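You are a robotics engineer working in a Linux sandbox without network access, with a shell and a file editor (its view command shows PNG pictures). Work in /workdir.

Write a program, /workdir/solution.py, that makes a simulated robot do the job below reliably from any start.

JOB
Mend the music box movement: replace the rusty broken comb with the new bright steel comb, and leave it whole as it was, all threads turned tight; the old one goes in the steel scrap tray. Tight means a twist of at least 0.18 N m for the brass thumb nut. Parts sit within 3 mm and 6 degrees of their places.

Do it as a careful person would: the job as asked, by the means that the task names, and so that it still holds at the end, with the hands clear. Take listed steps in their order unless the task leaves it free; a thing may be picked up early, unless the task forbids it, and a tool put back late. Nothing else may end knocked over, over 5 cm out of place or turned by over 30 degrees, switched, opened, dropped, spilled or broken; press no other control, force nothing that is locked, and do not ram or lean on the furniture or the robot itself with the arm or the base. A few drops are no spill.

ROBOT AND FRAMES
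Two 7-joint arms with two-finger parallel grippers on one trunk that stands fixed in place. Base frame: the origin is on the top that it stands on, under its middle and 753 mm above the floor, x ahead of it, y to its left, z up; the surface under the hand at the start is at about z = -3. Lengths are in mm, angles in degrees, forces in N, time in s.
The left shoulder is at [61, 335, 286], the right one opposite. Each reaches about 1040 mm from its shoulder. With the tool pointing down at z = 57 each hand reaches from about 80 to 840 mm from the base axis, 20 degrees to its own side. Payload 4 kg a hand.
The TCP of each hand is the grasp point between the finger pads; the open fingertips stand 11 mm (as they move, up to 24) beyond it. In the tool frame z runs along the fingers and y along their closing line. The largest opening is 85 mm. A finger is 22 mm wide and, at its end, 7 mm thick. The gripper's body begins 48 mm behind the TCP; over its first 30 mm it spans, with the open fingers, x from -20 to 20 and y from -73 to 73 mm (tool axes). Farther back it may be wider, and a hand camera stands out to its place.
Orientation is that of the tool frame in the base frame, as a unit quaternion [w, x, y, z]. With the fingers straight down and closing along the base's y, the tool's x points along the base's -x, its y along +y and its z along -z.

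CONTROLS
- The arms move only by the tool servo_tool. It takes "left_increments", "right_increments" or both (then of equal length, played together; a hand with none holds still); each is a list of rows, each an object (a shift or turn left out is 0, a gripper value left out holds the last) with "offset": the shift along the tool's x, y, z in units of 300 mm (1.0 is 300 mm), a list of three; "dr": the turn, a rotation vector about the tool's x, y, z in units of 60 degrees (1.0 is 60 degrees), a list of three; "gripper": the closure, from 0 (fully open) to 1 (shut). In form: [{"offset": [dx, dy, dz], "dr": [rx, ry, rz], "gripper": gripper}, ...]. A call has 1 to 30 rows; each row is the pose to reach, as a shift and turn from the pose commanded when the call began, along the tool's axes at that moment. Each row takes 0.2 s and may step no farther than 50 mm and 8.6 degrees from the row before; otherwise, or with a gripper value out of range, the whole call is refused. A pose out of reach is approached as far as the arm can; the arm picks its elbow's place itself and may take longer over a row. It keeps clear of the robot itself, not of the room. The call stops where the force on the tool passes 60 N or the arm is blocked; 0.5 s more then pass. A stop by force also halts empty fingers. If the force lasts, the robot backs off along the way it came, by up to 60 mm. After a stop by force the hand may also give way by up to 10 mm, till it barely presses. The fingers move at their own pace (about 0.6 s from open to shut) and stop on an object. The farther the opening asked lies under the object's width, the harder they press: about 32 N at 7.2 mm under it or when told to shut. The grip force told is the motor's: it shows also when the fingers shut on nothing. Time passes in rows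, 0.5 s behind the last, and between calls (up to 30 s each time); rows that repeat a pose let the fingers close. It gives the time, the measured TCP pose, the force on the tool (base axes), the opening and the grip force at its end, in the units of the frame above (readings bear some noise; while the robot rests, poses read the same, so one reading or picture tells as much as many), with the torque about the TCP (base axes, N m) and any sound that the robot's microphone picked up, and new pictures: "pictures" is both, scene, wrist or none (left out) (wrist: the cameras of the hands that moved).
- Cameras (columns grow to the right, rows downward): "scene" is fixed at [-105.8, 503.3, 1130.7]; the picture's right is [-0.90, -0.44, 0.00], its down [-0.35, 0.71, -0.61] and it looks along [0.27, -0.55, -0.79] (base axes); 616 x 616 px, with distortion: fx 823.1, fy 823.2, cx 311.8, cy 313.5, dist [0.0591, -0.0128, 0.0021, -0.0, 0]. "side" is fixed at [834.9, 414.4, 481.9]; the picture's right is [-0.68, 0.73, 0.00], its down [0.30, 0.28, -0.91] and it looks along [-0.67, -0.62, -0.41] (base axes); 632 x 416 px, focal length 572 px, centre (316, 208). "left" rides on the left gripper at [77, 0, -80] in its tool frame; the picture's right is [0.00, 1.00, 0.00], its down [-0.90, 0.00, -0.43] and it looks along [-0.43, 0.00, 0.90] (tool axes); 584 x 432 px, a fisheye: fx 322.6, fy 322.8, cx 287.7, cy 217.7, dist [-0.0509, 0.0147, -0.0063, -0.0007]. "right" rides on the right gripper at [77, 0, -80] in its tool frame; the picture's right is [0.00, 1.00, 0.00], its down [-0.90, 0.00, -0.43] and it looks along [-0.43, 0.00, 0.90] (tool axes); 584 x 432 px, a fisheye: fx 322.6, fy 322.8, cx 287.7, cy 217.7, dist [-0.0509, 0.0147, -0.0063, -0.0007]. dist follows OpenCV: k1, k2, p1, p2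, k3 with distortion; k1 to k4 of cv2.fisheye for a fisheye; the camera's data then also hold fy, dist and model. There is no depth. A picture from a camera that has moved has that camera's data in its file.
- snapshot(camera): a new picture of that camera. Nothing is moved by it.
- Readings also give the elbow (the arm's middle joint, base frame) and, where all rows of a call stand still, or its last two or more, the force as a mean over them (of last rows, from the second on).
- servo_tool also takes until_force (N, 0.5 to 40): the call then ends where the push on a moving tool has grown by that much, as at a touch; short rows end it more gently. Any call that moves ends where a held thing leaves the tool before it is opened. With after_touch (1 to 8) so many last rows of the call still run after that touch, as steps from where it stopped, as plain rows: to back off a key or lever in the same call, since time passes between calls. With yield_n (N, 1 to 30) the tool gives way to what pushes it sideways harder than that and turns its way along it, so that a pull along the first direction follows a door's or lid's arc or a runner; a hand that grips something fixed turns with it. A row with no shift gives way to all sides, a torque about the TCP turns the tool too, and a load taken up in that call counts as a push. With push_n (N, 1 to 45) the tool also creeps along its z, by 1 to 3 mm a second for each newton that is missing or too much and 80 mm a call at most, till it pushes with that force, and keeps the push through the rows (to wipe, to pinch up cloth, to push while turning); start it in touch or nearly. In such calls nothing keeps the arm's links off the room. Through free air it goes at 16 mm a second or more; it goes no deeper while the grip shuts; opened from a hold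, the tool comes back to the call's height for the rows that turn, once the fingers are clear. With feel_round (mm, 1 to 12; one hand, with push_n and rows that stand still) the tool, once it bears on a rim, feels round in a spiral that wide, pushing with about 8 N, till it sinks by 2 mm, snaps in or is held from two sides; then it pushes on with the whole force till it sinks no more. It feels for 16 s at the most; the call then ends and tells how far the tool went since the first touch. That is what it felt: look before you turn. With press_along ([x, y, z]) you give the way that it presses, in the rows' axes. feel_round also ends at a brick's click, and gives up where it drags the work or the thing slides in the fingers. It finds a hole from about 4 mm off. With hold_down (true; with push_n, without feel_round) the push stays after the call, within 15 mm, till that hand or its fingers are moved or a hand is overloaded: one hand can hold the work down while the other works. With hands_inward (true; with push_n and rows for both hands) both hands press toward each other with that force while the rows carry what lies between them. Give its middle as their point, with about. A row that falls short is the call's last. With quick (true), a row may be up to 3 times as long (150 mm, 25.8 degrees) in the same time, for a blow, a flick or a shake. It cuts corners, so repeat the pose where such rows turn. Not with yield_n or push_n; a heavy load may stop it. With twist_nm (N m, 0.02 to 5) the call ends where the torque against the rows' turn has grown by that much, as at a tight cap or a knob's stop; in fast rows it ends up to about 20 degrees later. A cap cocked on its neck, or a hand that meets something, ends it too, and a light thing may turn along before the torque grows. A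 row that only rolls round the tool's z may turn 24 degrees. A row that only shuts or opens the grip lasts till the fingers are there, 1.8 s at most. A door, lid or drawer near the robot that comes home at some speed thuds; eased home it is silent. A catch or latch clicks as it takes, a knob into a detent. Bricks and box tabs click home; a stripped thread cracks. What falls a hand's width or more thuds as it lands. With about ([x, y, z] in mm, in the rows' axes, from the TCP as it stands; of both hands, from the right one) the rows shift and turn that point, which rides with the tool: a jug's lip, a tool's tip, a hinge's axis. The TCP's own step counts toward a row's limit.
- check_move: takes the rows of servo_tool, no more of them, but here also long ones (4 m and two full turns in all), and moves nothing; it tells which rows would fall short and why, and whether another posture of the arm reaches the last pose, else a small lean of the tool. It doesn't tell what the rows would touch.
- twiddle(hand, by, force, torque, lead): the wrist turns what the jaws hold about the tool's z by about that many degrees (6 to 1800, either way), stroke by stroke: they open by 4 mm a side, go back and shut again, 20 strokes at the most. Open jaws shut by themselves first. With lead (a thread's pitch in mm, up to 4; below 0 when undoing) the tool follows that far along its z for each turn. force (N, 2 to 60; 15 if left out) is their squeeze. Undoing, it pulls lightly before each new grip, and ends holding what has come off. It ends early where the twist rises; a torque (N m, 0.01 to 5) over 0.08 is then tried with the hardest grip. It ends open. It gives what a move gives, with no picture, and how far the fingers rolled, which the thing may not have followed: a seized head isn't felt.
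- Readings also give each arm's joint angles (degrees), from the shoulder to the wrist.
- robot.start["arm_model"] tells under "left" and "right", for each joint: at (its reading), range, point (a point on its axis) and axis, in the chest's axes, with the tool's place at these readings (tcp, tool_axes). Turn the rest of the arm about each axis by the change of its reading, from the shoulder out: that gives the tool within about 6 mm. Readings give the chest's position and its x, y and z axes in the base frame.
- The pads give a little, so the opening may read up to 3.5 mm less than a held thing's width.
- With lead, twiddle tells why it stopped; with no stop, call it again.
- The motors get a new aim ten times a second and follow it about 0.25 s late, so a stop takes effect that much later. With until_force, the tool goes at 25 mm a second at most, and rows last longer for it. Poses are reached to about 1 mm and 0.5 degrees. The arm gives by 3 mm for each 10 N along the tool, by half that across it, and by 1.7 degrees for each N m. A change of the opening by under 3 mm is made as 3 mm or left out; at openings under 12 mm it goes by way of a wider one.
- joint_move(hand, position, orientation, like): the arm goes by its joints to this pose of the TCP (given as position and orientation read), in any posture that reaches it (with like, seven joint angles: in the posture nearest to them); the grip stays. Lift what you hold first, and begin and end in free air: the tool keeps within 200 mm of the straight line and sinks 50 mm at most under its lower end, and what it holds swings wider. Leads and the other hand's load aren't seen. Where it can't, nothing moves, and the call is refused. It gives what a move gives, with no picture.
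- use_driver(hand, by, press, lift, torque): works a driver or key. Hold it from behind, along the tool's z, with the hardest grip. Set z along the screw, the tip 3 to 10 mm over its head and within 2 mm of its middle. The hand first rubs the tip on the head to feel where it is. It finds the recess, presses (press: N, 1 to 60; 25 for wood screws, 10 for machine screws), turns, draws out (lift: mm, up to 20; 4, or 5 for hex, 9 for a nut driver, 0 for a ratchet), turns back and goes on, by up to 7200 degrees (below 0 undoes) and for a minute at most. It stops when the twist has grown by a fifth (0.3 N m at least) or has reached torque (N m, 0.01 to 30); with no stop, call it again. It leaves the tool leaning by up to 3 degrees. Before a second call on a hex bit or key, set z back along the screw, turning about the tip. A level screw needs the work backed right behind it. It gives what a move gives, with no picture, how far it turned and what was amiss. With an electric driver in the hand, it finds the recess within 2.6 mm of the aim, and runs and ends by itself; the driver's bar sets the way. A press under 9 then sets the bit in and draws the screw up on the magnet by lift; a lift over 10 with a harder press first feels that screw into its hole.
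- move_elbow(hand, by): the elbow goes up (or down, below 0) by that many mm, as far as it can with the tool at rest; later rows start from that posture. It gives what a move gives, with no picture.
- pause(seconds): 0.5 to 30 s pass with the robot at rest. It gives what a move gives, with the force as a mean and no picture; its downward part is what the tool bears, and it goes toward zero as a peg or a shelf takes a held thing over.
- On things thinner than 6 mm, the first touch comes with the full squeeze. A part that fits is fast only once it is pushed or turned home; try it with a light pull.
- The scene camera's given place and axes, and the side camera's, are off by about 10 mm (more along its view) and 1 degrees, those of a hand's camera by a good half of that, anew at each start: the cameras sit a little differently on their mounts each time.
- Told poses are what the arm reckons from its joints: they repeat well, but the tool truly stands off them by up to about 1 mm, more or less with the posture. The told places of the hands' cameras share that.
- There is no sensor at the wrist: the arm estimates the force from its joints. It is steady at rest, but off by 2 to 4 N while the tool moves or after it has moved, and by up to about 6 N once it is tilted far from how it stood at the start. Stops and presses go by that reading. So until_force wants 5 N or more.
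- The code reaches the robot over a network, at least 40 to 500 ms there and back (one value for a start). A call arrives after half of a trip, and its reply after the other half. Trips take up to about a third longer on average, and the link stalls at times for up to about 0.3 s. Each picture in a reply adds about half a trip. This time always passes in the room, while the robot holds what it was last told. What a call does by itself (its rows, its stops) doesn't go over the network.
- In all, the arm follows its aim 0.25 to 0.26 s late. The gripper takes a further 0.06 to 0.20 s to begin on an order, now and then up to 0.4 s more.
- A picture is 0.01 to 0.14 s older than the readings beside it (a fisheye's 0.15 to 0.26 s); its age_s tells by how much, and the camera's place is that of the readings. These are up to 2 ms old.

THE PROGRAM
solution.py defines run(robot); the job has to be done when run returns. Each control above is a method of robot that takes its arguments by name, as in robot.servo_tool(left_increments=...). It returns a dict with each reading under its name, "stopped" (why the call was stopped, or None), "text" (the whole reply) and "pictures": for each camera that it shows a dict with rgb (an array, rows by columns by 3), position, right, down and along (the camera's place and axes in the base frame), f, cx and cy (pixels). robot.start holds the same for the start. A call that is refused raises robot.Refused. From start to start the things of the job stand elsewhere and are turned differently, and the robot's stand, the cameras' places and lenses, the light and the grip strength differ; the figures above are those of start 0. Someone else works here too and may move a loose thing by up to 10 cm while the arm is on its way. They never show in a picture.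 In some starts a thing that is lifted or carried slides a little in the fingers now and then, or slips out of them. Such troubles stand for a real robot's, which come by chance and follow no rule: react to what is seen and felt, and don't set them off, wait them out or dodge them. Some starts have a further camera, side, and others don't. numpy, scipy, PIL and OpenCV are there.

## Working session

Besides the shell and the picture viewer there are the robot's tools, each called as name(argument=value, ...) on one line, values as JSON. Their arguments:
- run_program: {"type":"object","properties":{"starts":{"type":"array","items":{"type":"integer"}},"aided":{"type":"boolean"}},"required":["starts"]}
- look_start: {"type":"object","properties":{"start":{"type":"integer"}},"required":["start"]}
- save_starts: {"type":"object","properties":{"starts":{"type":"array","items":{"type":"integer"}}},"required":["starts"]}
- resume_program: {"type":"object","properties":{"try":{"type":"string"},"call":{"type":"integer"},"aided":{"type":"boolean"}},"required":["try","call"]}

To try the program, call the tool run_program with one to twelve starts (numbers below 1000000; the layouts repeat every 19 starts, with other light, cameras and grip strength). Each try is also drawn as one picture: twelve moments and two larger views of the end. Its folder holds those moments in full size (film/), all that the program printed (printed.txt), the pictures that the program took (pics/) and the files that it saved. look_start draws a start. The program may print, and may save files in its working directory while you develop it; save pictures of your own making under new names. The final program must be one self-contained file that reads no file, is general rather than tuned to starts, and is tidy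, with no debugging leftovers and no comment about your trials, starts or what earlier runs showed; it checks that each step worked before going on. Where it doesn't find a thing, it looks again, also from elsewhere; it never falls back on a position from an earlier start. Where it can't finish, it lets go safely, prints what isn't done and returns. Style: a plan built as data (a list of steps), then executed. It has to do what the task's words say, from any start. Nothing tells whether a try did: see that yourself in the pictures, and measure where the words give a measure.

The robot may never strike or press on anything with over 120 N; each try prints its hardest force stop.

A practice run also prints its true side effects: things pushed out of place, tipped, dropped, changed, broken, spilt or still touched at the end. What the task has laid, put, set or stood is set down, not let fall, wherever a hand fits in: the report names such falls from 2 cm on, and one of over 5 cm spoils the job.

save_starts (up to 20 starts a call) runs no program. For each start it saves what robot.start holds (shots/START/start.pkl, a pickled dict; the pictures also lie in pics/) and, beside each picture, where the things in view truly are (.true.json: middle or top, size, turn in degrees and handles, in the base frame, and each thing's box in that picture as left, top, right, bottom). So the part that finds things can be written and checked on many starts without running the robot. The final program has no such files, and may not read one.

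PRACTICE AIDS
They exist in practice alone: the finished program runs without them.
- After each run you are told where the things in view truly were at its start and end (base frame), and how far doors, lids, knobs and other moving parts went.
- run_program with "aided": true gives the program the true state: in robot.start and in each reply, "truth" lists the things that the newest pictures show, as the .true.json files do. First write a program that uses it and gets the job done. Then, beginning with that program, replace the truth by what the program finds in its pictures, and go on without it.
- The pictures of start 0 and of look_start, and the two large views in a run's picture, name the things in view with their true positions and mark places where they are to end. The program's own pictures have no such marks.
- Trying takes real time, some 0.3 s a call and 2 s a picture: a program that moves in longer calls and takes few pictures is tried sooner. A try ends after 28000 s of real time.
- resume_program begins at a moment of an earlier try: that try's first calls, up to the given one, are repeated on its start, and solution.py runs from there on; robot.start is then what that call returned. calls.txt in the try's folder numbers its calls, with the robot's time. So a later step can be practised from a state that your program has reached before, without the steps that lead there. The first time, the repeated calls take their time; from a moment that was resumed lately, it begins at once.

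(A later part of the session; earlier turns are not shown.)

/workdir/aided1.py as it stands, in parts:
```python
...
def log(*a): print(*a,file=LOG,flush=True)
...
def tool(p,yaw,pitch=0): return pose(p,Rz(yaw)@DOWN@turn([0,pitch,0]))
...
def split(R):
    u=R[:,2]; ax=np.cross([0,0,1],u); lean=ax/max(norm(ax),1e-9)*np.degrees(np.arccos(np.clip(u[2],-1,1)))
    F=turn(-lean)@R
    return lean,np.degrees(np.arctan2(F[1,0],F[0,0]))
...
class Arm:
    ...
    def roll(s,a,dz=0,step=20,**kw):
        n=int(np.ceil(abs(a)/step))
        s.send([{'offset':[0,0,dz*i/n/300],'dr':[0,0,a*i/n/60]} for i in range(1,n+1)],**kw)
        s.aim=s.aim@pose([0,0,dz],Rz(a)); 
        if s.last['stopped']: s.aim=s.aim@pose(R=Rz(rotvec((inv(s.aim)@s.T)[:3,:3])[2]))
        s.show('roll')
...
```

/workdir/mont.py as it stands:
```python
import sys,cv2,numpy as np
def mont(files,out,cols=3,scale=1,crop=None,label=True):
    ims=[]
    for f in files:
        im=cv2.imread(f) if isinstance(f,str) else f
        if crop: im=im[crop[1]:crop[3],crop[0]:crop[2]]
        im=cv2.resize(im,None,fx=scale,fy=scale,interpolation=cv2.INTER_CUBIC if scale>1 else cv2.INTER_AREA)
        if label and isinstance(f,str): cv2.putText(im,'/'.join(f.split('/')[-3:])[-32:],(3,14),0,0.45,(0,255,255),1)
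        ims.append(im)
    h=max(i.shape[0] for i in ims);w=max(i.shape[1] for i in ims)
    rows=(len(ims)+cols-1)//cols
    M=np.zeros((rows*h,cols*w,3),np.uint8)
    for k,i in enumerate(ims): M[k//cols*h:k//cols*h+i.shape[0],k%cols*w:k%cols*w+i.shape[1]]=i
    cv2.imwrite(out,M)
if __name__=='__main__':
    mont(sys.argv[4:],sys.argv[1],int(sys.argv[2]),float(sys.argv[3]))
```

```bash
cd /workdir && cat > ev.py <<'E'
import sys,re,glob
for f in sys.argv[1:]:
    L=open(f+'/log.txt').read().split('\n'); print('==',f)
    for i,l in enumerate(L):
        m=re.search(r'J \[[^\]]*\] (.+)',l)
        if m and 'as much as' not in l and 'changed by' not in l:
            nxt=next((x for x in L[i:] if 'music[' in x),'')
            print(' '.join(l.split()[:3]),re.search(r'\[[^\]]*\]',l).group(0),re.search(r' w \S+',l).group(0),m.group(1).replace('the right tool went since the first touch','').replace('(right hand)','')[:70], '=>'+re.sub(r'\s+',' ',nxt).replace(', ',',') if 'left the' in l or 'passed' in l else '')
E
python3 ev.py runs/011_* | cut -c1-330
```

```text
== runs/011_start0
122.5 r pull [232.8 -30.5 125.8]  w 21.2 stopped in row 7 : the held thing left the tool; the commanded pose is => nut_h music[261,-36,42]/-97/0 bright[273,112,10]/93/0 black[232,-32,60]/-97/0 brass[232,-32,78]/-84/0 rusty[245,-34,50]/-97/0
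268.8 r feel [232.9 -29.3  66.8]  w 52.0 : [0.2, 0.0, -17.2] | stopped in row 3 : it sank and bears again, or i 
300.4 r move [230.1 -28.4  87.2]  w 40.4 stops so far: 1, the hardest at 68 N | stopped in row 2 : the force on => nut_p music[260,-34,42]/-99/0 bright[244,-32,50]/-99/0 black[231,-29,60]/-99/0 brass[231,-30,78]/-89/0 rusty[209,-219,14]/-99/0
302.4 r move [229.6 -27.   86.9]  w 42.0 stops so far: 2, the hardest at 75 N | stopped in row 5 : the force on => nut_h1 music[253,-34,42]/-101/0 bright[237,-31,50]/-101/0 black[223,-29,60]/-101/0 brass[232,-31,114]/-90/8 rusty[209,-219,14]/-99/0
303.6 r grip [230.  -28.1  88.6]  w 26.8 stops so far: 2, the hardest at 75 N 
304.7 r move [231.2 -30.4 125.9]  w 26.8 stops so far: 2, the hardest at 75 N 
305.9 r move [232.8 -31.2 125.3]  w 26.8 stops so far: 2, the hardest at 75 N 
306.8 r move [232.8 -31.1 116.9]  w 26.8 stops so far: 2, the hardest at 75 N 
307.8 r move [232.7 -31.4 107.1]  w 26.8 stops so far: 2, the hardest at 75 N 
308.6 r settle [222.8 -27.1 107.6]  w 26.8 stops so far: 2, the hardest at 75 N 
309.4 r settle [223.5 -28.2 107.1]  w 26.8 stops so far: 2, the hardest at 75 N 
310.2 r settle [222.8 -27.1 107. ]  w 26.8 stops so far: 2, the hardest at 75 N 
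312.4 r insert [223.4 -27.4  93.9]  w 26.8 stops so far: 2, the hardest at 75 N 
313.7 r grip [223.5 -27.4  94. ]  w 36.4 stops so far: 2, the hardest at 75 N 
318.3 r move [223.4 -27.5  94.3]  w 36.4 stops so far: 2, the hardest at 75 N 
320.3 r move [223.8 -27.3  94.2]  w 36.4 stops so far: 2, the hardest at 75 N 
321.5 r grip [223.8 -27.4  94.2]  w 26.0 stops so far: 2, the hardest at 75 N 
325.4 r roll [222.6 -28.   93.1]  w 24.8 stops so far: 2, the hardest at 75 N 
326.4 r grip [223.9 -26.8  93.5]  w 36.0 stops so far: 2, the hardest at 75 N 
330.5 r roll [224.3 -26.5  93.7]  w 36.0 stops so far: 2, the hardest at 75 N 
331.9 r grip [223.5 -27.6  93.2]  w 26.0 stops so far: 2, the hardest at 75 N 
335.7 r roll [222.6 -27.7  92.1]  w 24.8 stops so far: 2, the hardest at 75 N 
336.7 r grip [223.3 -27.1  93.1]  w 36.0 stops so far: 2, the hardest at 75 N 
340.8 r roll [224.4 -27.3  93. ]  w 36.0 stops so far: 2, the hardest at 75 N 
341.8 r grip [223.5 -27.7  92.7]  w 26.4 stops so far: 2, the hardest at 75 N 
346.4 r roll [223.4 -27.3  91.2]  w 25.2 stops so far: 2, the hardest at 75 N 
348.1 r grip [223.4 -27.4  92.3]  w 36.0 stops so far: 2, the hardest at 75 N 
352.2 r roll [223.8 -26.6  91.9]  w 36.0 stops so far: 2, the hardest at 75 N 
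353.4 r grip [223.8 -27.1  91.6]  w 26.4 stops so far: 2, the hardest at 75 N 
357.2 r roll [222.8 -27.5  90.2]  w 25.2 stops so far: 2, the hardest at 75 N 
358.2 r grip [223.8 -26.7  91.3]  w 36.0 stops so far: 2, the hardest at 75 N 
362.3 r roll [223.5 -26.8  91.6]  w 36.0 stops so far: 2, the hardest at 75 N 
363.5 r grip [223.6 -26.6  91.2]  w 26.4 stops so far: 2, the hardest at 75 N 
367.3 r roll [223.  -28.   90.3]  w 25.2 stops so far: 2, the hardest at 75 N 
368.3 r grip [223.1 -27.1  90.5]  w 36.0 stops so far: 2, the hardest at 75 N 
372.5 r roll [223.9 -27.2  90.3]  w 36.0 stops so far: 2, the hardest at 75 N 
373.5 r grip [223.5 -28.   90.6]  w 26.4 stops so far: 2, the hardest at 75 N 
377.3 r roll [222.9 -26.9  89.2]  w 24.8 stops so far: 2, the hardest at 75 N 
378.4 r grip [223.9 -27.2  89.7]  w 36.0 stops so far: 2, the hardest at 75 N 
382.5 r roll [223.2 -27.   90.2]  w 36.0 stops so far: 2, the hardest at 75 N 
383.7 r grip [222.9 -26.6  90. ]  w 26.4 stops so far: 2, the hardest at 75 N 
387.4 r roll [222.9 -27.3  89. ]  w 24.8 stops so far: 2, the hardest at 75 N 
388.6 r grip [222.9 -27.2  89. ]  w 36.0 stops so far: 2, the hardest at 75 N 
392.7 r roll [223.7 -26.8  88.8]  w 36.0 stops so far: 2, the hardest at 75 N 
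393.9 r grip [223.5 -27.4  89.8]  w 26.4 stops so far: 2, the hardest at 75 N 
397.8 r roll [222.7 -28.   89. ]  w 24.8 stops so far: 2, the hardest at 75 N 
398.8 r grip [223.6 -27.4  88.1]  w 36.0 stops so far: 2, the hardest at 75 N 
402.6 r roll [224.  -27.   89.3]  w 36.0 stops so far: 2, the hardest at 75 N 
403.8 r grip [223.6 -26.8  89. ]  w 26.0 stops so far: 2, the hardest at 75 N 
405.1 r roll [223.7 -27.   89. ]  w 26.0 stops so far: 2, the hardest at 75 N 
406.3 r roll [223.8 -27.3  89. ]  w 26.0 stops so far: 2, the hardest at 75 N 
407.5 r roll [223.8 -27.5  89. ]  w 26.0 stops so far: 2, the hardest at 75 N 
408.7 r roll [223.6 -27.6  88.7]  w 26.0 stops so far: 2, the hardest at 75 N 
409.9 r roll [223.6 -27.8  88.7]  w 26.0 stops so far: 2, the hardest at 75 N 
411.2 r roll [223.4 -27.9  88.6]  w 26.8 stops so far: 2, the hardest at 75 N 
412.4 r roll [223.1 -27.8  88.5]  w 26.8 stops so far: 2, the hardest at 75 N 
413.6 r roll [223.2 -28.1  88.8]  w 26.4 stops so far: 2, the hardest at 75 N 
414.8 r roll [223.2 -28.3  88.9]  w 25.6 stops so far: 2, the hardest at 75 N 
416.0 r roll [223.2 -27.1  88.6]  w 24.8 stops so far: 2, the hardest at 75 N 
417.3 r roll [223.6 -26.7  88.6]  w 25.2 stops so far: 2, the hardest at 75 N 
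418.5 r roll [224.  -27.5  88.7]  w 25.2 stops so far: 2, the hardest at 75 N 
419.5 r grip [224.  -27.5  88.6]  w 40.0 stops so far: 2, the hardest at 75 N 
420.3 r move [223.5 -27.5 128.4]  w 40.0 stops so far: 2, the hardest at 75 N 
== runs/011_start1
288.8 r feel [229.5 -40.9  67.1]  w 52.0 : [-1.0, 0.4, -17.2] | stopped in row 3 : it sank and bears again, or  
322.1 r feel [229.3 -41.7  84.9]  w 49.9 : [0.5, 0.9, -16.8] | stopped in row 3 : it sank and bears again, or i 
== runs/011_start11
== runs/011_start14
262.0 r feel [256.1  26.3  70.2]  w 51.9 : [-4.9, 1.8, -12.1] | stopped in row 3 : it sank and bears again, or  
291.8 r feel [256.9  26.6  73.9]  w 50.1 : [0.3, 0.0, -6.1] | stopped in row 3 : it sank and bears again, or is 
== runs/011_start16
260.5 r feel [216.  -17.3  70.8]  w 52.0 : [-3.7, -1.4, -16.8] | stopped in row 3 : it sank and bears again, or 
== runs/011_start4
158.1 r move [307.8  74.6 123.8]  w 0.0 stopped in row 4 : the held thing left the tool; the commanded pose is => bar_d music[266,-50,40]/-98/0 bright[218,176,8]/-34/0 black[240,23,31]/-99/0 brass[224,83,10]/57/0 rusty[250,-48,48]/-98/0
290.9 r feel [236.1 -46.2  66.7]  w 52.0 : [-0.2, -0.4, -16.6] | stopped in row 3 : it sank and bears again, or 
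305.5 r move [241.   18.7  55.5]  w 66.8 stops so far: 1, the hardest at 70 N | stopped in row 4 : the force on => bar_h1 music[266,-51,40]/-98/0 bright[250,-49,48]/-98/0 black[244,54,19]/-111/30 brass[224,83,10]/57/0 rusty[215,-235,12]/-99/0
307.2 r grip [241.4  19.6  56.8]  w 0.0 stops so far: 1, the hardest at 70 N 
308.9 r move [240.2  22.1 124.2]  w 0.0 stops so far: 1, the hardest at 70 N 
310.7 r move [237.  -46.7 123.7]  w 0.0 stops so far: 1, the hardest at 70 N 
311.8 r move [236.7 -46.4 112. ]  w 0.0 stops so far: 1, the hardest at 70 N 
313.4 r move [236.6 -46.5 101.8]  w 0.0 stops so far: 1, the hardest at 70 N 
314.9 r settle [ 229.4 -147.1  100.4]  w 0.0 stops so far: 1, the hardest at 70 N 
315.9 r settle [ 229.4 -147.1  101.2]  w 0.0 stops so far: 1, the hardest at 70 N 
317.0 r settle [ 227.9 -147.5  102.6]  w 0.0 stops so far: 1, the hardest at 70 N 
321.2 r insert [ 227.9 -147.2   74.2]  w 0.0 stops so far: 1, the hardest at 70 N 
323.2 r grip [ 228.  -147.1   74.2]  w 62.0 stops so far: 1, the hardest at 70 N 
325.4 r move [236.5 -46.7 123.2]  w 62.0 stops so far: 1, the hardest at 70 N 
330.8 r move [224.4  76.3 125. ]  w 42.8 stops so far: 1, the hardest at 70 N 
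331.9 r move [223.6  82.7 125.3]  w 42.8 stops so far: 1, the hardest at 70 N 
333.1 r move [224.3  83.6  60.5]  w 42.8 stops so far: 1, the hardest at 70 N 
335.2 r move [224.1  83.6  31.1]  w 42.8 stops so far: 1, the hardest at 70 N 
336.6 r grip [224.1  83.7  31.5]  w 26.4 stops so far: 1, the hardest at 70 N 
338.5 r move [223.9  82.3 125.9]  w 26.4 stops so far: 1, the hardest at 70 N 
340.7 r move [236.6 -46.8 123.3]  w 26.4 stops so far: 1, the hardest at 70 N 
341.8 r move [236.5 -46.2 115.6]  w 26.4 stops so far: 1, the hardest at 70 N 
343.4 r move [236.7 -45.8 105.1]  w 26.4 stops so far: 1, the hardest at 70 N 
344.5 r settle [235.7 -47.  105.2]  w 26.4 stops so far: 1, the hardest at 70 N 
345.5 r settle [235.8 -46.9 105.1]  w 26.4 stops so far: 1, the hardest at 70 N 
346.6 r settle [236.6 -46.  104.9]  w 26.4 stops so far: 1, the hardest at 70 N 
351.0 r grip [236.5 -46.3  97. ]  w 36.0 stops so far: 1, the hardest at 70 N 
355.9 r move [236.9 -45.9  97.6]  w 36.0 stops so far: 1, the hardest at 70 N 
358.1 r move [236.5 -46.   97.6]  w 36.0 stops so far: 1, the hardest at 70 N 
359.6 r grip [235.9 -46.2  97.8]  w 26.4 stops so far: 1, the hardest at 70 N 
363.7 r roll [235.4 -45.7  96.1]  w 24.8 stops so far: 1, the hardest at 70 N 
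365.0 r grip [236.8 -45.7  96.6]  w 36.4 stops so far: 1, the hardest at 70 N 
369.8 r roll [236.6 -45.9  96.4]  w 36.4 stops so far: 1, the hardest at 70 N 
371.0 r grip [236.3 -45.4  96.6]  w 26.4 stops so far: 1, the hardest at 70 N 
375.9 r roll [236.3 -46.2  95.2]  w 24.8 stops so far: 1, the hardest at 70 N 
377.2 r grip [236.3 -45.8  96.4]  w 36.4 stops so far: 1, the hardest at 70 N 
381.9 r roll [236.7 -45.7  96.4]  w 36.4 stops so far: 1, the hardest at 70 N 
383.4 r grip [236.4 -46.   96.2]  w 26.4 stops so far: 1, the hardest at 70 N 
387.4 r roll [236.5 -45.4  94.4]  w 24.8 stops so far: 1, the hardest at 70 N 
388.6 r grip [236.5 -45.5  95.6]  w 36.4 stops so far: 1, the hardest at 70 N 
393.2 r roll [236.6 -45.4  95.8]  w 36.4 stops so far: 1, the hardest at 70 N 
394.5 r grip [236.3 -45.   95.7]  w 26.4 stops so far: 1, the hardest at 70 N 
398.5 r roll [235.9 -45.8  93.7]  w 24.8 stops so far: 1, the hardest at 70 N 
399.7 r grip [237.  -45.5  94.7]  w 36.4 stops so far: 1, the hardest at 70 N 
404.4 r roll [237.4 -45.4  94.5]  w 36.4 stops so far: 1, the hardest at 70 N 
405.6 r grip [236.6 -45.9  94.5]  w 26.4 stops so far: 1, the hardest at 70 N 
409.6 r roll [235.5 -45.6  93. ]  w 24.8 stops so far: 1, the hardest at 70 N 
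411.0 r grip [236.4 -46.3  93.9]  w 36.4 stops so far: 1, the hardest at 70 N 
415.9 r roll [236.8 -45.8  93.6]  w 36.4 stops so far: 1, the hardest at 70 N 
417.2 r grip [236.4 -45.3  93.9]  w 26.4 stops so far: 1, the hardest at 70 N 
421.2 r roll [235.6 -45.9  92.4]  w 24.8 stops so far: 1, the hardest at 70 N 
422.5 r grip [236.5 -46.1  93.5]  w 36.4 stops so far: 1, the hardest at 70 N 
427.3 r roll [237.3 -46.3  93.1]  w 36.4 stops so far: 1, the hardest at 70 N 
428.6 r grip [236.9 -46.   93.1]  w 26.4 stops so far: 1, the hardest at 70 N 
432.5 r roll [235.9 -46.2  91.5]  w 24.8 stops so far: 1, the hardest at 70 N 
433.7 r grip [237.3 -45.8  92.7]  w 36.4 stops so far: 1, the hardest at 70 N 
438.5 r roll [236.8 -45.6  92.4]  w 36.4 stops so far: 1, the hardest at 70 N 
439.7 r grip [236.4 -45.6  92.2]  w 26.4 stops so far: 1, the hardest at 70 N 
443.9 r roll [235.8 -45.8  90.8]  w 24.8 stops so far: 1, the hardest at 70 N 
445.1 r grip [236.6 -46.5  92. ]  w 36.4 stops so far: 1, the hardest at 70 N 
449.4 r roll [236.6 -45.7  91.5]  w 36.4 stops so far: 1, the hardest at 70 N 
450.6 r grip [236.5 -45.2  91.6]  w 26.4 stops so far: 1, the hardest at 70 N 
452.1 r roll [236.5 -45.4  91.6]  w 26.4 stops so far: 1, the hardest at 70 N 
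453.5 r roll [236.2 -45.7  91.6]  w 26.8 stops so far: 1, the hardest at 70 N 
455.0 r roll [236.3 -45.8  91.4]  w 26.8 stops so far: 1, the hardest at 70 N 
456.4 r roll [236.2 -45.9  91.4]  w 26.8 stops so far: 1, the hardest at 70 N 
457.9 r roll [237.  -46.1  91.3]  w 26.0 stops so far: 1, the hardest at 70 N 
459.4 r roll [236.7 -46.1  91.3]  w 24.8 stops so far: 1, the hardest at 70 N 
460.8 r roll [236.4 -45.7  91.3]  w 25.2 stops so far: 1, the hardest at 70 N 
462.1 r grip [236.4 -45.7  91.2]  w 40.0 stops so far: 1, the hardest at 70 N 
463.1 r move [236.3 -45.9 131.9]  w 40.0 stops so far: 1, the hardest at 70 N 
== runs/011_start6
109.8 r move [201.3  28.3 123.9]  w 21.6 stopped in row 6 : the held thing left the tool; the commanded pose is => nut_d music[239,8,40]/-83/0 bright[164,227,8]/146/0 black[210,4,58]/-83/0 brass[183,24,35]/-85/90 rusty[223,6,48]/-83/0
133.7 r move [212.   12.7 124.5]  w 0.0 stopped in row 1 : the held thing left the tool; the commanded pose is => bar_d music[239,8,40]/-83/0 bright[164,227,8]/146/0 black[210,4,58]/-84/0 brass[183,24,35]/-85/90 rusty[224,6,48]/-83/0
246.4 r feel [210.9   9.   71.7]  w 51.9 : [0.7, 5.3, -11.7] | stopped in row 3 : it sank and bears again, or i 
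262.4 r move [ 223.8 -185.2   57.1]  w 67.2 right hand out of reach, approached as far as the arm can: row 1 (row  
316.9 r feel [212.2   6.5 103.5]  w 24.9 : [1.0, -2.8, -0.1] 
407.8 r roll [209.8   5.3  99.9]  w 0.0 stopped in row 3 : the held thing left the tool; the commanded pose is => music[241,12,40]/-84/0 bright[225,10,48]/-84/0 black[223,-186,22]/-84/0 brass[153,-31,10]/33/180 rusty[237,-185,12]/-84/0
== runs/011_start9
252.1 r feel [269.2  15.1  64.8]  w 52.1 : [0.2, -0.5, -16.7] | stopped in row 3 : it sank and bears again, or  
281.4 r feel [268.2  15.6  75.3]  w 50.0 : [0.2, 0.0, -6.1] | stopped in row 3 : it sank and bears again, or is 
```

```bash
cd /workdir && python3 - <<'E'
import pickle,glob,numpy as np,cv2
from mont import mont
for d in ['runs/010_start2']+sorted(glob.glob('runs/011_*')):
    o=[]
    for n in ('sr','u1','nut_d','bar_d','e0','new_p','new_h1'):
        t={x['name']:x for x in pickle.load(open(f'{d}/{n}.pkl','rb'))['truth']}
        o.append(tuple(int(v) for v in t['bright steel comb']['centre'][:2]))
    print(d,sorted(set(o)))
p=pickle.load(open('runs/011_start6/k0.pkl','rb'))['pic']; print({k:v for k,v in p.items() if k!='rgb'})
mont(['runs/011_start6/'+n+'.png' for n in ('l0','l1','e5','end')]+['runs/011_start4/'+n+'.png' for n in ('l0','nut_p')],'v/m.png',3,1)
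E
```

```text
runs/010_start2 [(255, 127)]
runs/011_start0 [(273, 111), (273, 112)]
runs/011_start1 [(191, 127)]
runs/011_start11 [(271, 154)]
runs/011_start14 [(194, 222), (195, 222)]
runs/011_start16 [(257, 182), (258, 182)]
runs/011_start4 [(218, 176)]
runs/011_start6 [(163, 227), (164, 227)]
runs/011_start9 [(281, 180), (281, 181)]
{'position': array([203.5,   3.2, 233. ]), 'right': array([-0.0874,  0.9962, -0.0016]), 'down': array([0.9962, 0.0874, 0.0055]), 'along': array([ 0.0057, -0.0012, -1.    ]), 'f': 322.6, 'cx': 287.7, 'cy': 217.7, 'fy': 322.8, 'dist': array([-0.0509,  0.0147, -0.0063, -0.0007]), 'model': 'fisheye', 'age_s': 0.209}
```

View /workdir/v/m.png

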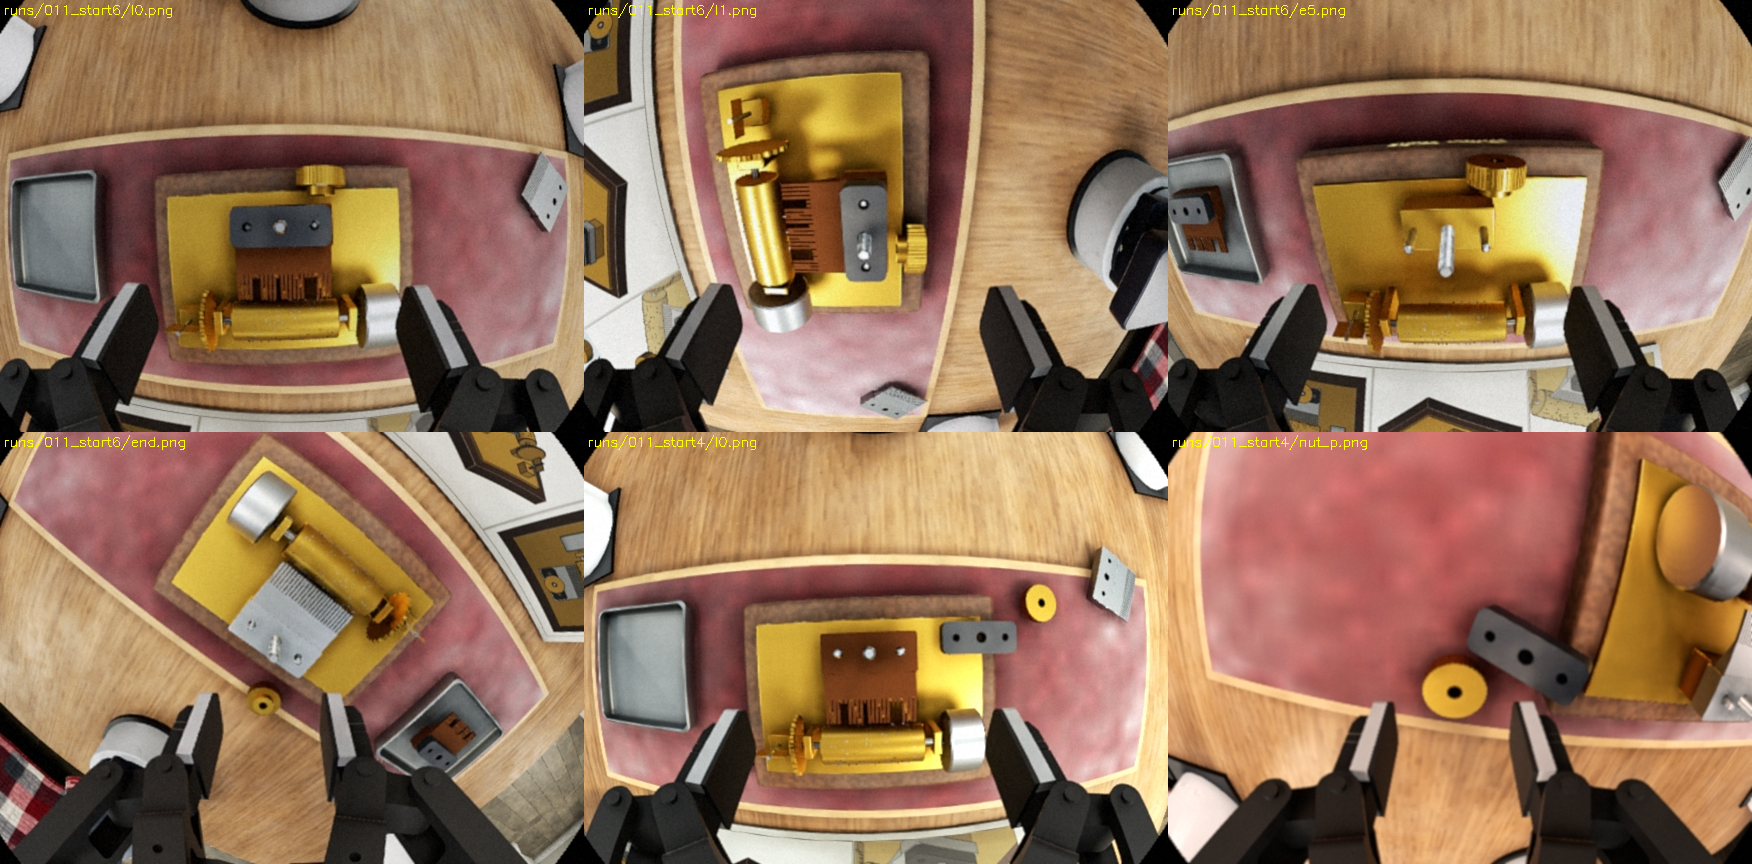

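```bash
cd /workdir && cat > geo.py <<'E'
# scratch: measure dimensions by a bundle fit
import numpy as np, cv2, pickle, glob, sys
from scipy.spatial.transform import Rotation as Rot
from scipy.optimize import least_squares
from scipy.ndimage import map_coordinates
np.set_printoptions(suppress=True,precision=2,linewidth=200)
inv=np.linalg.inv; norm=np.linalg.norm
def pose(p=(0,0,0),r=(0,0,0)):
    T=np.eye(4); T[:3,:3]=Rot.from_rotvec(r,degrees=True).as_matrix(); T[:3,3]=p; return T
def ap(T,P): return P@T[:3,:3].T+T[:3,3]
class V:
    def __init__(s,f):
        d=pickle.load(open(f,'rb')); p=s.p=d['pic']; s.T=np.eye(4); s.T[:3]=np.c_[p['right'],p['down'],p['along'],p['position']]; s.side=d['side']
        s.tr={t['name']:t for t in d['truth']}; s.img=p['rgb'].astype(np.float32); s.tool=np.eye(4); s.tool[:3,:3]=d['R']; s.tool[:3,3]=d['p']; s.w=d['w']
    def proj(s,P,C):
        q=ap(inv(s.T@C),P); r=np.hypot(q[:,0],q[:,1])+1e-9; t=np.arctan2(r,q[:,2]); k=s.p['dist']
        d=t*(1+k[0]*t**2+k[1]*t**4+k[2]*t**6+k[3]*t**8)/r
        return np.c_[s.p['f']*d*q[:,0]+s.p['cx'],s.p['fy']*d*q[:,1]+s.p['cy']]
def line(a,b,n): return np.array(a,float)+np.linspace(0.04,0.96,n)[:,None]*(np.array(b,float)-a), np.tile((np.array(b,float)-a)/norm(np.array(b,float)-a),(n,1))
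def rect(x0,x1,y0,y1,z,n):
    c=[(x0,y0,z),(x1,y0,z),(x1,y1,z),(x0,y1,z)]; return [line(c[i],c[(i+1)%4],n) for i in range(4)]
def circ(r,z,n):
    a=np.arange(n)*2*np.pi/n; return [(np.c_[r*np.cos(a),r*np.sin(a),0*a+z],np.c_[-np.sin(a),np.cos(a),0*a])]
def model(x,nut):
    M=pose(x[:3],(0,0,x[3])); B=pose((x[4],x[5],x[2]),(0,0,x[6])); g=x[19:]
    E=[(ap(M,p),t@M[:3,:3].T) for p,t in rect(g[0],g[1],-g[2],g[3],g[4],30)+(circ(g[5],g[6],40) if nut else [])]
    E+=[(ap(B,p),t@B[:3,:3].T) for p,t in rect(-g[7],g[7],-g[8],g[8],0,30)]
    return np.vstack([e[0] for e in E]),np.vstack([e[1] for e in E])
def calib(d,names=('sr','k0','k1','k2')):
    vs=[V(f'{d}/{n}.pkl') for n in names]; m=vs[0].tr['music box movement']; n=vs[0].tr['brass thumb nut']
    x=np.r_[n['centre'][:2],m['foot_top_z'][0],m['yaw']+90,m['centre'][:2],m['yaw']+90,np.zeros(12),-25,85,75,75,24,13.4,75,92,272]; x0=x.copy()
    sig=np.r_[[50]*7,[5,5,5,.6,.6,.6]*2,[10]*9]
    C=lambda x,v: pose(*x[(7 if v.side=='right' else 13):][:6].reshape(2,3))
    for R in (16,10,6,4,3,2):
        O=[]
        for v in vs:
            P,T=model(x,1); u=v.proj(P,C(x,v)); t=v.proj(P+T*.1,C(x,v))-u; nn=np.c_[-t[:,1],t[:,0]]/norm(t,axis=1)[:,None]
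            s=np.arange(-R-1,R+1.01,.25); q=(u[:,None]+s[None,:,None]*nn[:,None]).astype(np.float32)
            pr=cv2.remap(cv2.GaussianBlur(v.img,(0,0),.7),q[...,0],q[...,1],cv2.INTER_LINEAR)
            g=(pr[:,8:]-pr[:,:-8])[...,1]; sgn=np.where(np.arange(len(u))<len(u)-120,-1,1); g=g*sgn[:,None]; k=g.argmax(1)
            ok=(g.max(1)>12)&(u>5).all(1)&(u<[578,426]).all(1)&((u[:,1]<270)|(abs(u[:,0]-288)<90)&(u[:,1]<390))
            O.append((u+nn*s[4:-4][k][:,None],nn,ok))
        def res(x): 
            P=model(x,1)[0]; return np.r_[np.concatenate([((v.proj(P,C(x,v))-o[0])*o[1]).sum(1)[o[2]] for v,o in zip(vs,O)]),(x-x0)/sig*.5]
        x=least_squares(res,x,loss='cauchy',f_scale=R/6).x
    return x,x0,np.median(abs(res(x))),vs
if __name__=='__main__':
  for d in ['runs/010_start2']+sorted(glob.glob('runs/011_*')):
    x,x0,r,_=calib(d); print(d[9:],(x-x0)[:4],x[7:13],x[19:].round(1),'%.2f'%r)
E
python3 geo.py
```

```text
start2 [-0.07  0.45  2.01 -0.85] [  1.86  -1.33 -11.97  -0.22  -0.55  -0.27] [-20.1  80.2  73.7  73.   22.6  13.7  74.3  92.  272.2] 0.26
start0 [ 0.22  0.4  -1.69  0.01] [-5.79 -2.93  7.76  0.09 -0.08 -0.23] [-20.1  79.9  73.1  73.1  24.6  13.6  76.3  92.4 273.4] 0.24
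start1 [-0.13  0.27 -0.61  0.48] [ 1.35 -0.51  8.29 -0.08  0.07  0.  ] [-19.9  79.5  73.   72.6  23.2  13.6  74.9  91.9 272. ] 0.24
start11 [-0.02  0.13  2.39 -0.14] [-5.13 -4.53  3.75 -0.68  0.37  0.24] [-19.7  79.5  72.8  72.3  23.4  13.6  74.2  91.6 271.6] 0.24
start14 [-0.27 -0.28 -0.04  0.07] [ 0.19 -4.97  9.37  0.25  0.3  -0.19] [-19.8  80.   73.1  72.9  23.7  13.7  74.7  92.1 272.3] 0.25
start16 [-0.97  0.03  0.4  -0.66] [ 1.61 -0.37 -0.02 -0.01 -0.29  0.35] [-20.   80.1  73.6  73.   22.4  13.8  74.1  91.8 271.6] 0.23
start4 [ 0.26  0.49 -0.7   0.17] [ 1.37 -0.31  7.74  0.33  0.09  0.12] [-20.1  80.3  73.3  73.6  22.7  13.8  74.3  92.  272.4] 0.25
start6 [ 1.3  -0.84  2.95 -0.49] [ 7.94  1.59 -3.01 -0.18 -0.02  0.48] [-19.9  80.2  73.5  72.8  22.7  13.7  74.   91.9 271.7] 0.25
start9 [-0.29  0.03 -2.23  0.1 ] [ 4.78 -0.92 -0.63  0.39  0.27  0.04] [-20.1  79.5  73.1  72.4  24.1  13.7  75.4  92.  272.3] 0.25
```

```bash
mkdir -p /workdir/src && cd /workdir && cat > src/a_geo.py <<'E'
"""Replace the broken comb of a music box movement.

Things are found by fitting their edges and holes to pictures of the hand cameras.
Lengths are in mm, angles in degrees, poses are 4 x 4 matrices in the base frame.
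"""
from itertools import combinations, product

import cv2
import numpy as np
from numpy.linalg import inv, norm
from scipy.spatial.transform import Rotation


class Trouble(Exception):
    """A step cannot be finished."""


# ---------------------------------------------------------------- geometry

def pose(shift=(0, 0, 0), turn=(0, 0, 0)):
    """The pose of a shift and a rotation vector."""
    T = np.eye(4)
    T[:3, :3] = cv2.Rodrigues(np.radians(np.array(turn, float)))[0]
    T[:3, 3] = shift
    return T


def about_y(angle):
    return pose(turn=(0, angle, 0))


def about_z(angle):
    return pose(turn=(0, 0, angle))


def raised(T, by):
    return pose((0, 0, by)) @ T


def moved_to(T, place):
    return pose(place - T[:3, 3]) @ T


def turn_of(T):
    return Rotation.from_matrix(T[:3, :3]).as_rotvec(degrees=True)


def turned(T, vectors):
    return vectors @ np.swapaxes(T[..., :3, :3], -1, -2)


def placed(T, points):
    return turned(T, np.atleast_2d(points)) + T[..., None, :3, 3]


def unit(v):
    return v / np.maximum(norm(v, axis=-1, keepdims=True), 1e-9)


def wrap(angle, middle=0):
    return (angle - middle + 180) % 360 - 180 + middle


def bearing(v):
    return np.degrees(np.arctan2(v[1], v[0]))


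def lean_of(T):
    """The rotation vector that takes the vertical to the z axis of T."""
    axis = np.cross((0, 0, 1), T[:3, 2])
    axis = unit(axis if norm(axis) > 1e-6 else T[:3, 1])
    return axis * np.degrees(np.arccos(np.clip(T[2, 2], -1, 1)))


def yaw_of(T):
    return bearing((pose(turn=-lean_of(T)) @ T)[:, 0])


DOWN = np.diag([-1.0, 1, -1, 1])


def tool_at(place, yaw, pitch=0):
    """A pose with the fingers down; at yaw 0 the hand camera is on the -x side."""
    return pose(place, (0, 0, yaw)) @ DOWN @ about_y(pitch)


# ---------------------------------------------------------------- shapes

class Prism:
    """A convex upright prism over an outline that runs anticlockwise."""

    def __init__(self, outline, low, high):
        self.low, self.high = low, high
        self.corners = np.c_[outline, np.zeros(len(outline))]
        self.sides = np.roll(self.corners, -1, 0) - self.corners
        self.outward = unit(np.cross(self.sides, (0, 0, 1)))
        self.normals = np.vstack([self.outward, (0, 0, 1), (0, 0, -1)])
        self.offsets = np.r_[(self.outward * self.corners).sum(1), high, -low]

    def gap(self, points):
        """About how far the points lie outside; below 0 inside."""
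        return (points @ self.normals.T - self.offsets).max(-1)

    def hides(self, points, eye, margin):
        """Whether the prism, grown by margin, lies between the eye and each point."""
        out = points @ self.normals.T - self.offsets - margin
        rate = (eye - points) @ self.normals.T + 1e-9
        enter = np.where(rate < 0, -out / rate, 0).max(-1)
        leave = np.where(rate > 0, -out / rate, 1).min(-1)
        return enter < leave

    def rim(self, top, spacing):
        """Rows of point, tangent and the normals of the two faces, round the top or the foot."""
        lengths = norm(self.sides, axis=1)
        ends = np.cumsum(lengths)
        along = np.arange(spacing / 2, ends[-1], spacing)
        k = np.searchsorted(ends, along)
        tangents = unit(self.sides)[k]
        points = self.corners[k] + tangents * (along - (ends - lengths)[k])[:, None]
        points[:, 2] = self.high if top else self.low
        face = np.tile((0, 0, 1 if top else -1), (len(k), 1))
        return np.stack([points, tangents, face, self.outward[k]], 1)

    def edges(self, spacing):
        """Like rim, for all the edges."""
        posts = [(corner + (0, 0, z), (0, 0, 1), self.outward[k - 1], self.outward[k])
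                 for k, corner in enumerate(self.corners)
                 for z in np.arange(self.low + spacing, self.high - 1, spacing)]
        return np.vstack([self.rim(True, spacing), self.rim(False, spacing),
                          np.reshape(posts, (-1, 4, 3))])


def block(x, y, z, chamfer=0):
    (x0, x1), (y0, y1), c = x, sorted(y), chamfer
    outline = [(x0 + c, y0), (x1 - c, y0), (x1, y0 + c), (x1, y1 - c),
               (x1 - c, y1), (x0 + c, y1), (x0, y1 - c), (x0, y0 + c)]
    return Prism(outline if c else outline[::2], *z)


def disc(radius, z, middle=(0, 0), sides=16):
    a = np.arange(sides) * 2 * np.pi / sides
    return Prism(radius * np.c_[np.cos(a), np.sin(a)] + middle, *z)

E
cat > dev.py <<'E'
# scratch helpers for offline work on recorded pictures
import glob,pickle,numpy as np,cv2
from mont import mont
np.set_printoptions(suppress=True,precision=2,linewidth=200)
exec(''.join(open(f).read() for f in sorted(glob.glob('/workdir/src/*.py'))))
E
cat > t1.py <<'E'
from dev import *
import geo
d='runs/010_start2'
x,x0,r,_=geo.calib(d,('sr','k0','k1','k2'))
M=geo.pose(x[:3],(0,0,x[3])); C=geo.pose(*x[7:13].reshape(2,3))
S=[block((-35,95),(-85,85),(0,20)),block((-20,80),(-73,73),(20,23)),block((-12,12),(-26,26),(23,40)),block((39,65),(-33,33),(23,63)),block((44,60),(-42,42),(23,57)),block((35,69),(47,70),(23,67)),block((33,71),(-52,-48),(23,69)),block((46,72),(-72,-56),(23,66))]
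ims=[]
for n in ('k0','k1','k2'):
    v=geo.V(f'{d}/{n}.pkl'); im=cv2.resize(v.p['rgb'][:,:,::-1],None,fx=3,fy=3,interpolation=cv2.INTER_CUBIC)
    for s in S:
        for u in v.proj(placed(M,s.edges(2)[:,0]),C): cv2.circle(im,tuple(((u+.5)*3-.5).round().astype(int).tolist()),1,(255,0,0),-1)
    c=(v.proj(placed(M,[30,0,35]),C)[0]*3).astype(int); ims.append(im[max(0,c[1]-400):c[1]+400,c[0]-440:c[0]+440])
mont(ims[1:],'v/m.png',2,1)
E
python3 t1.py
```

```text
(no output)
```

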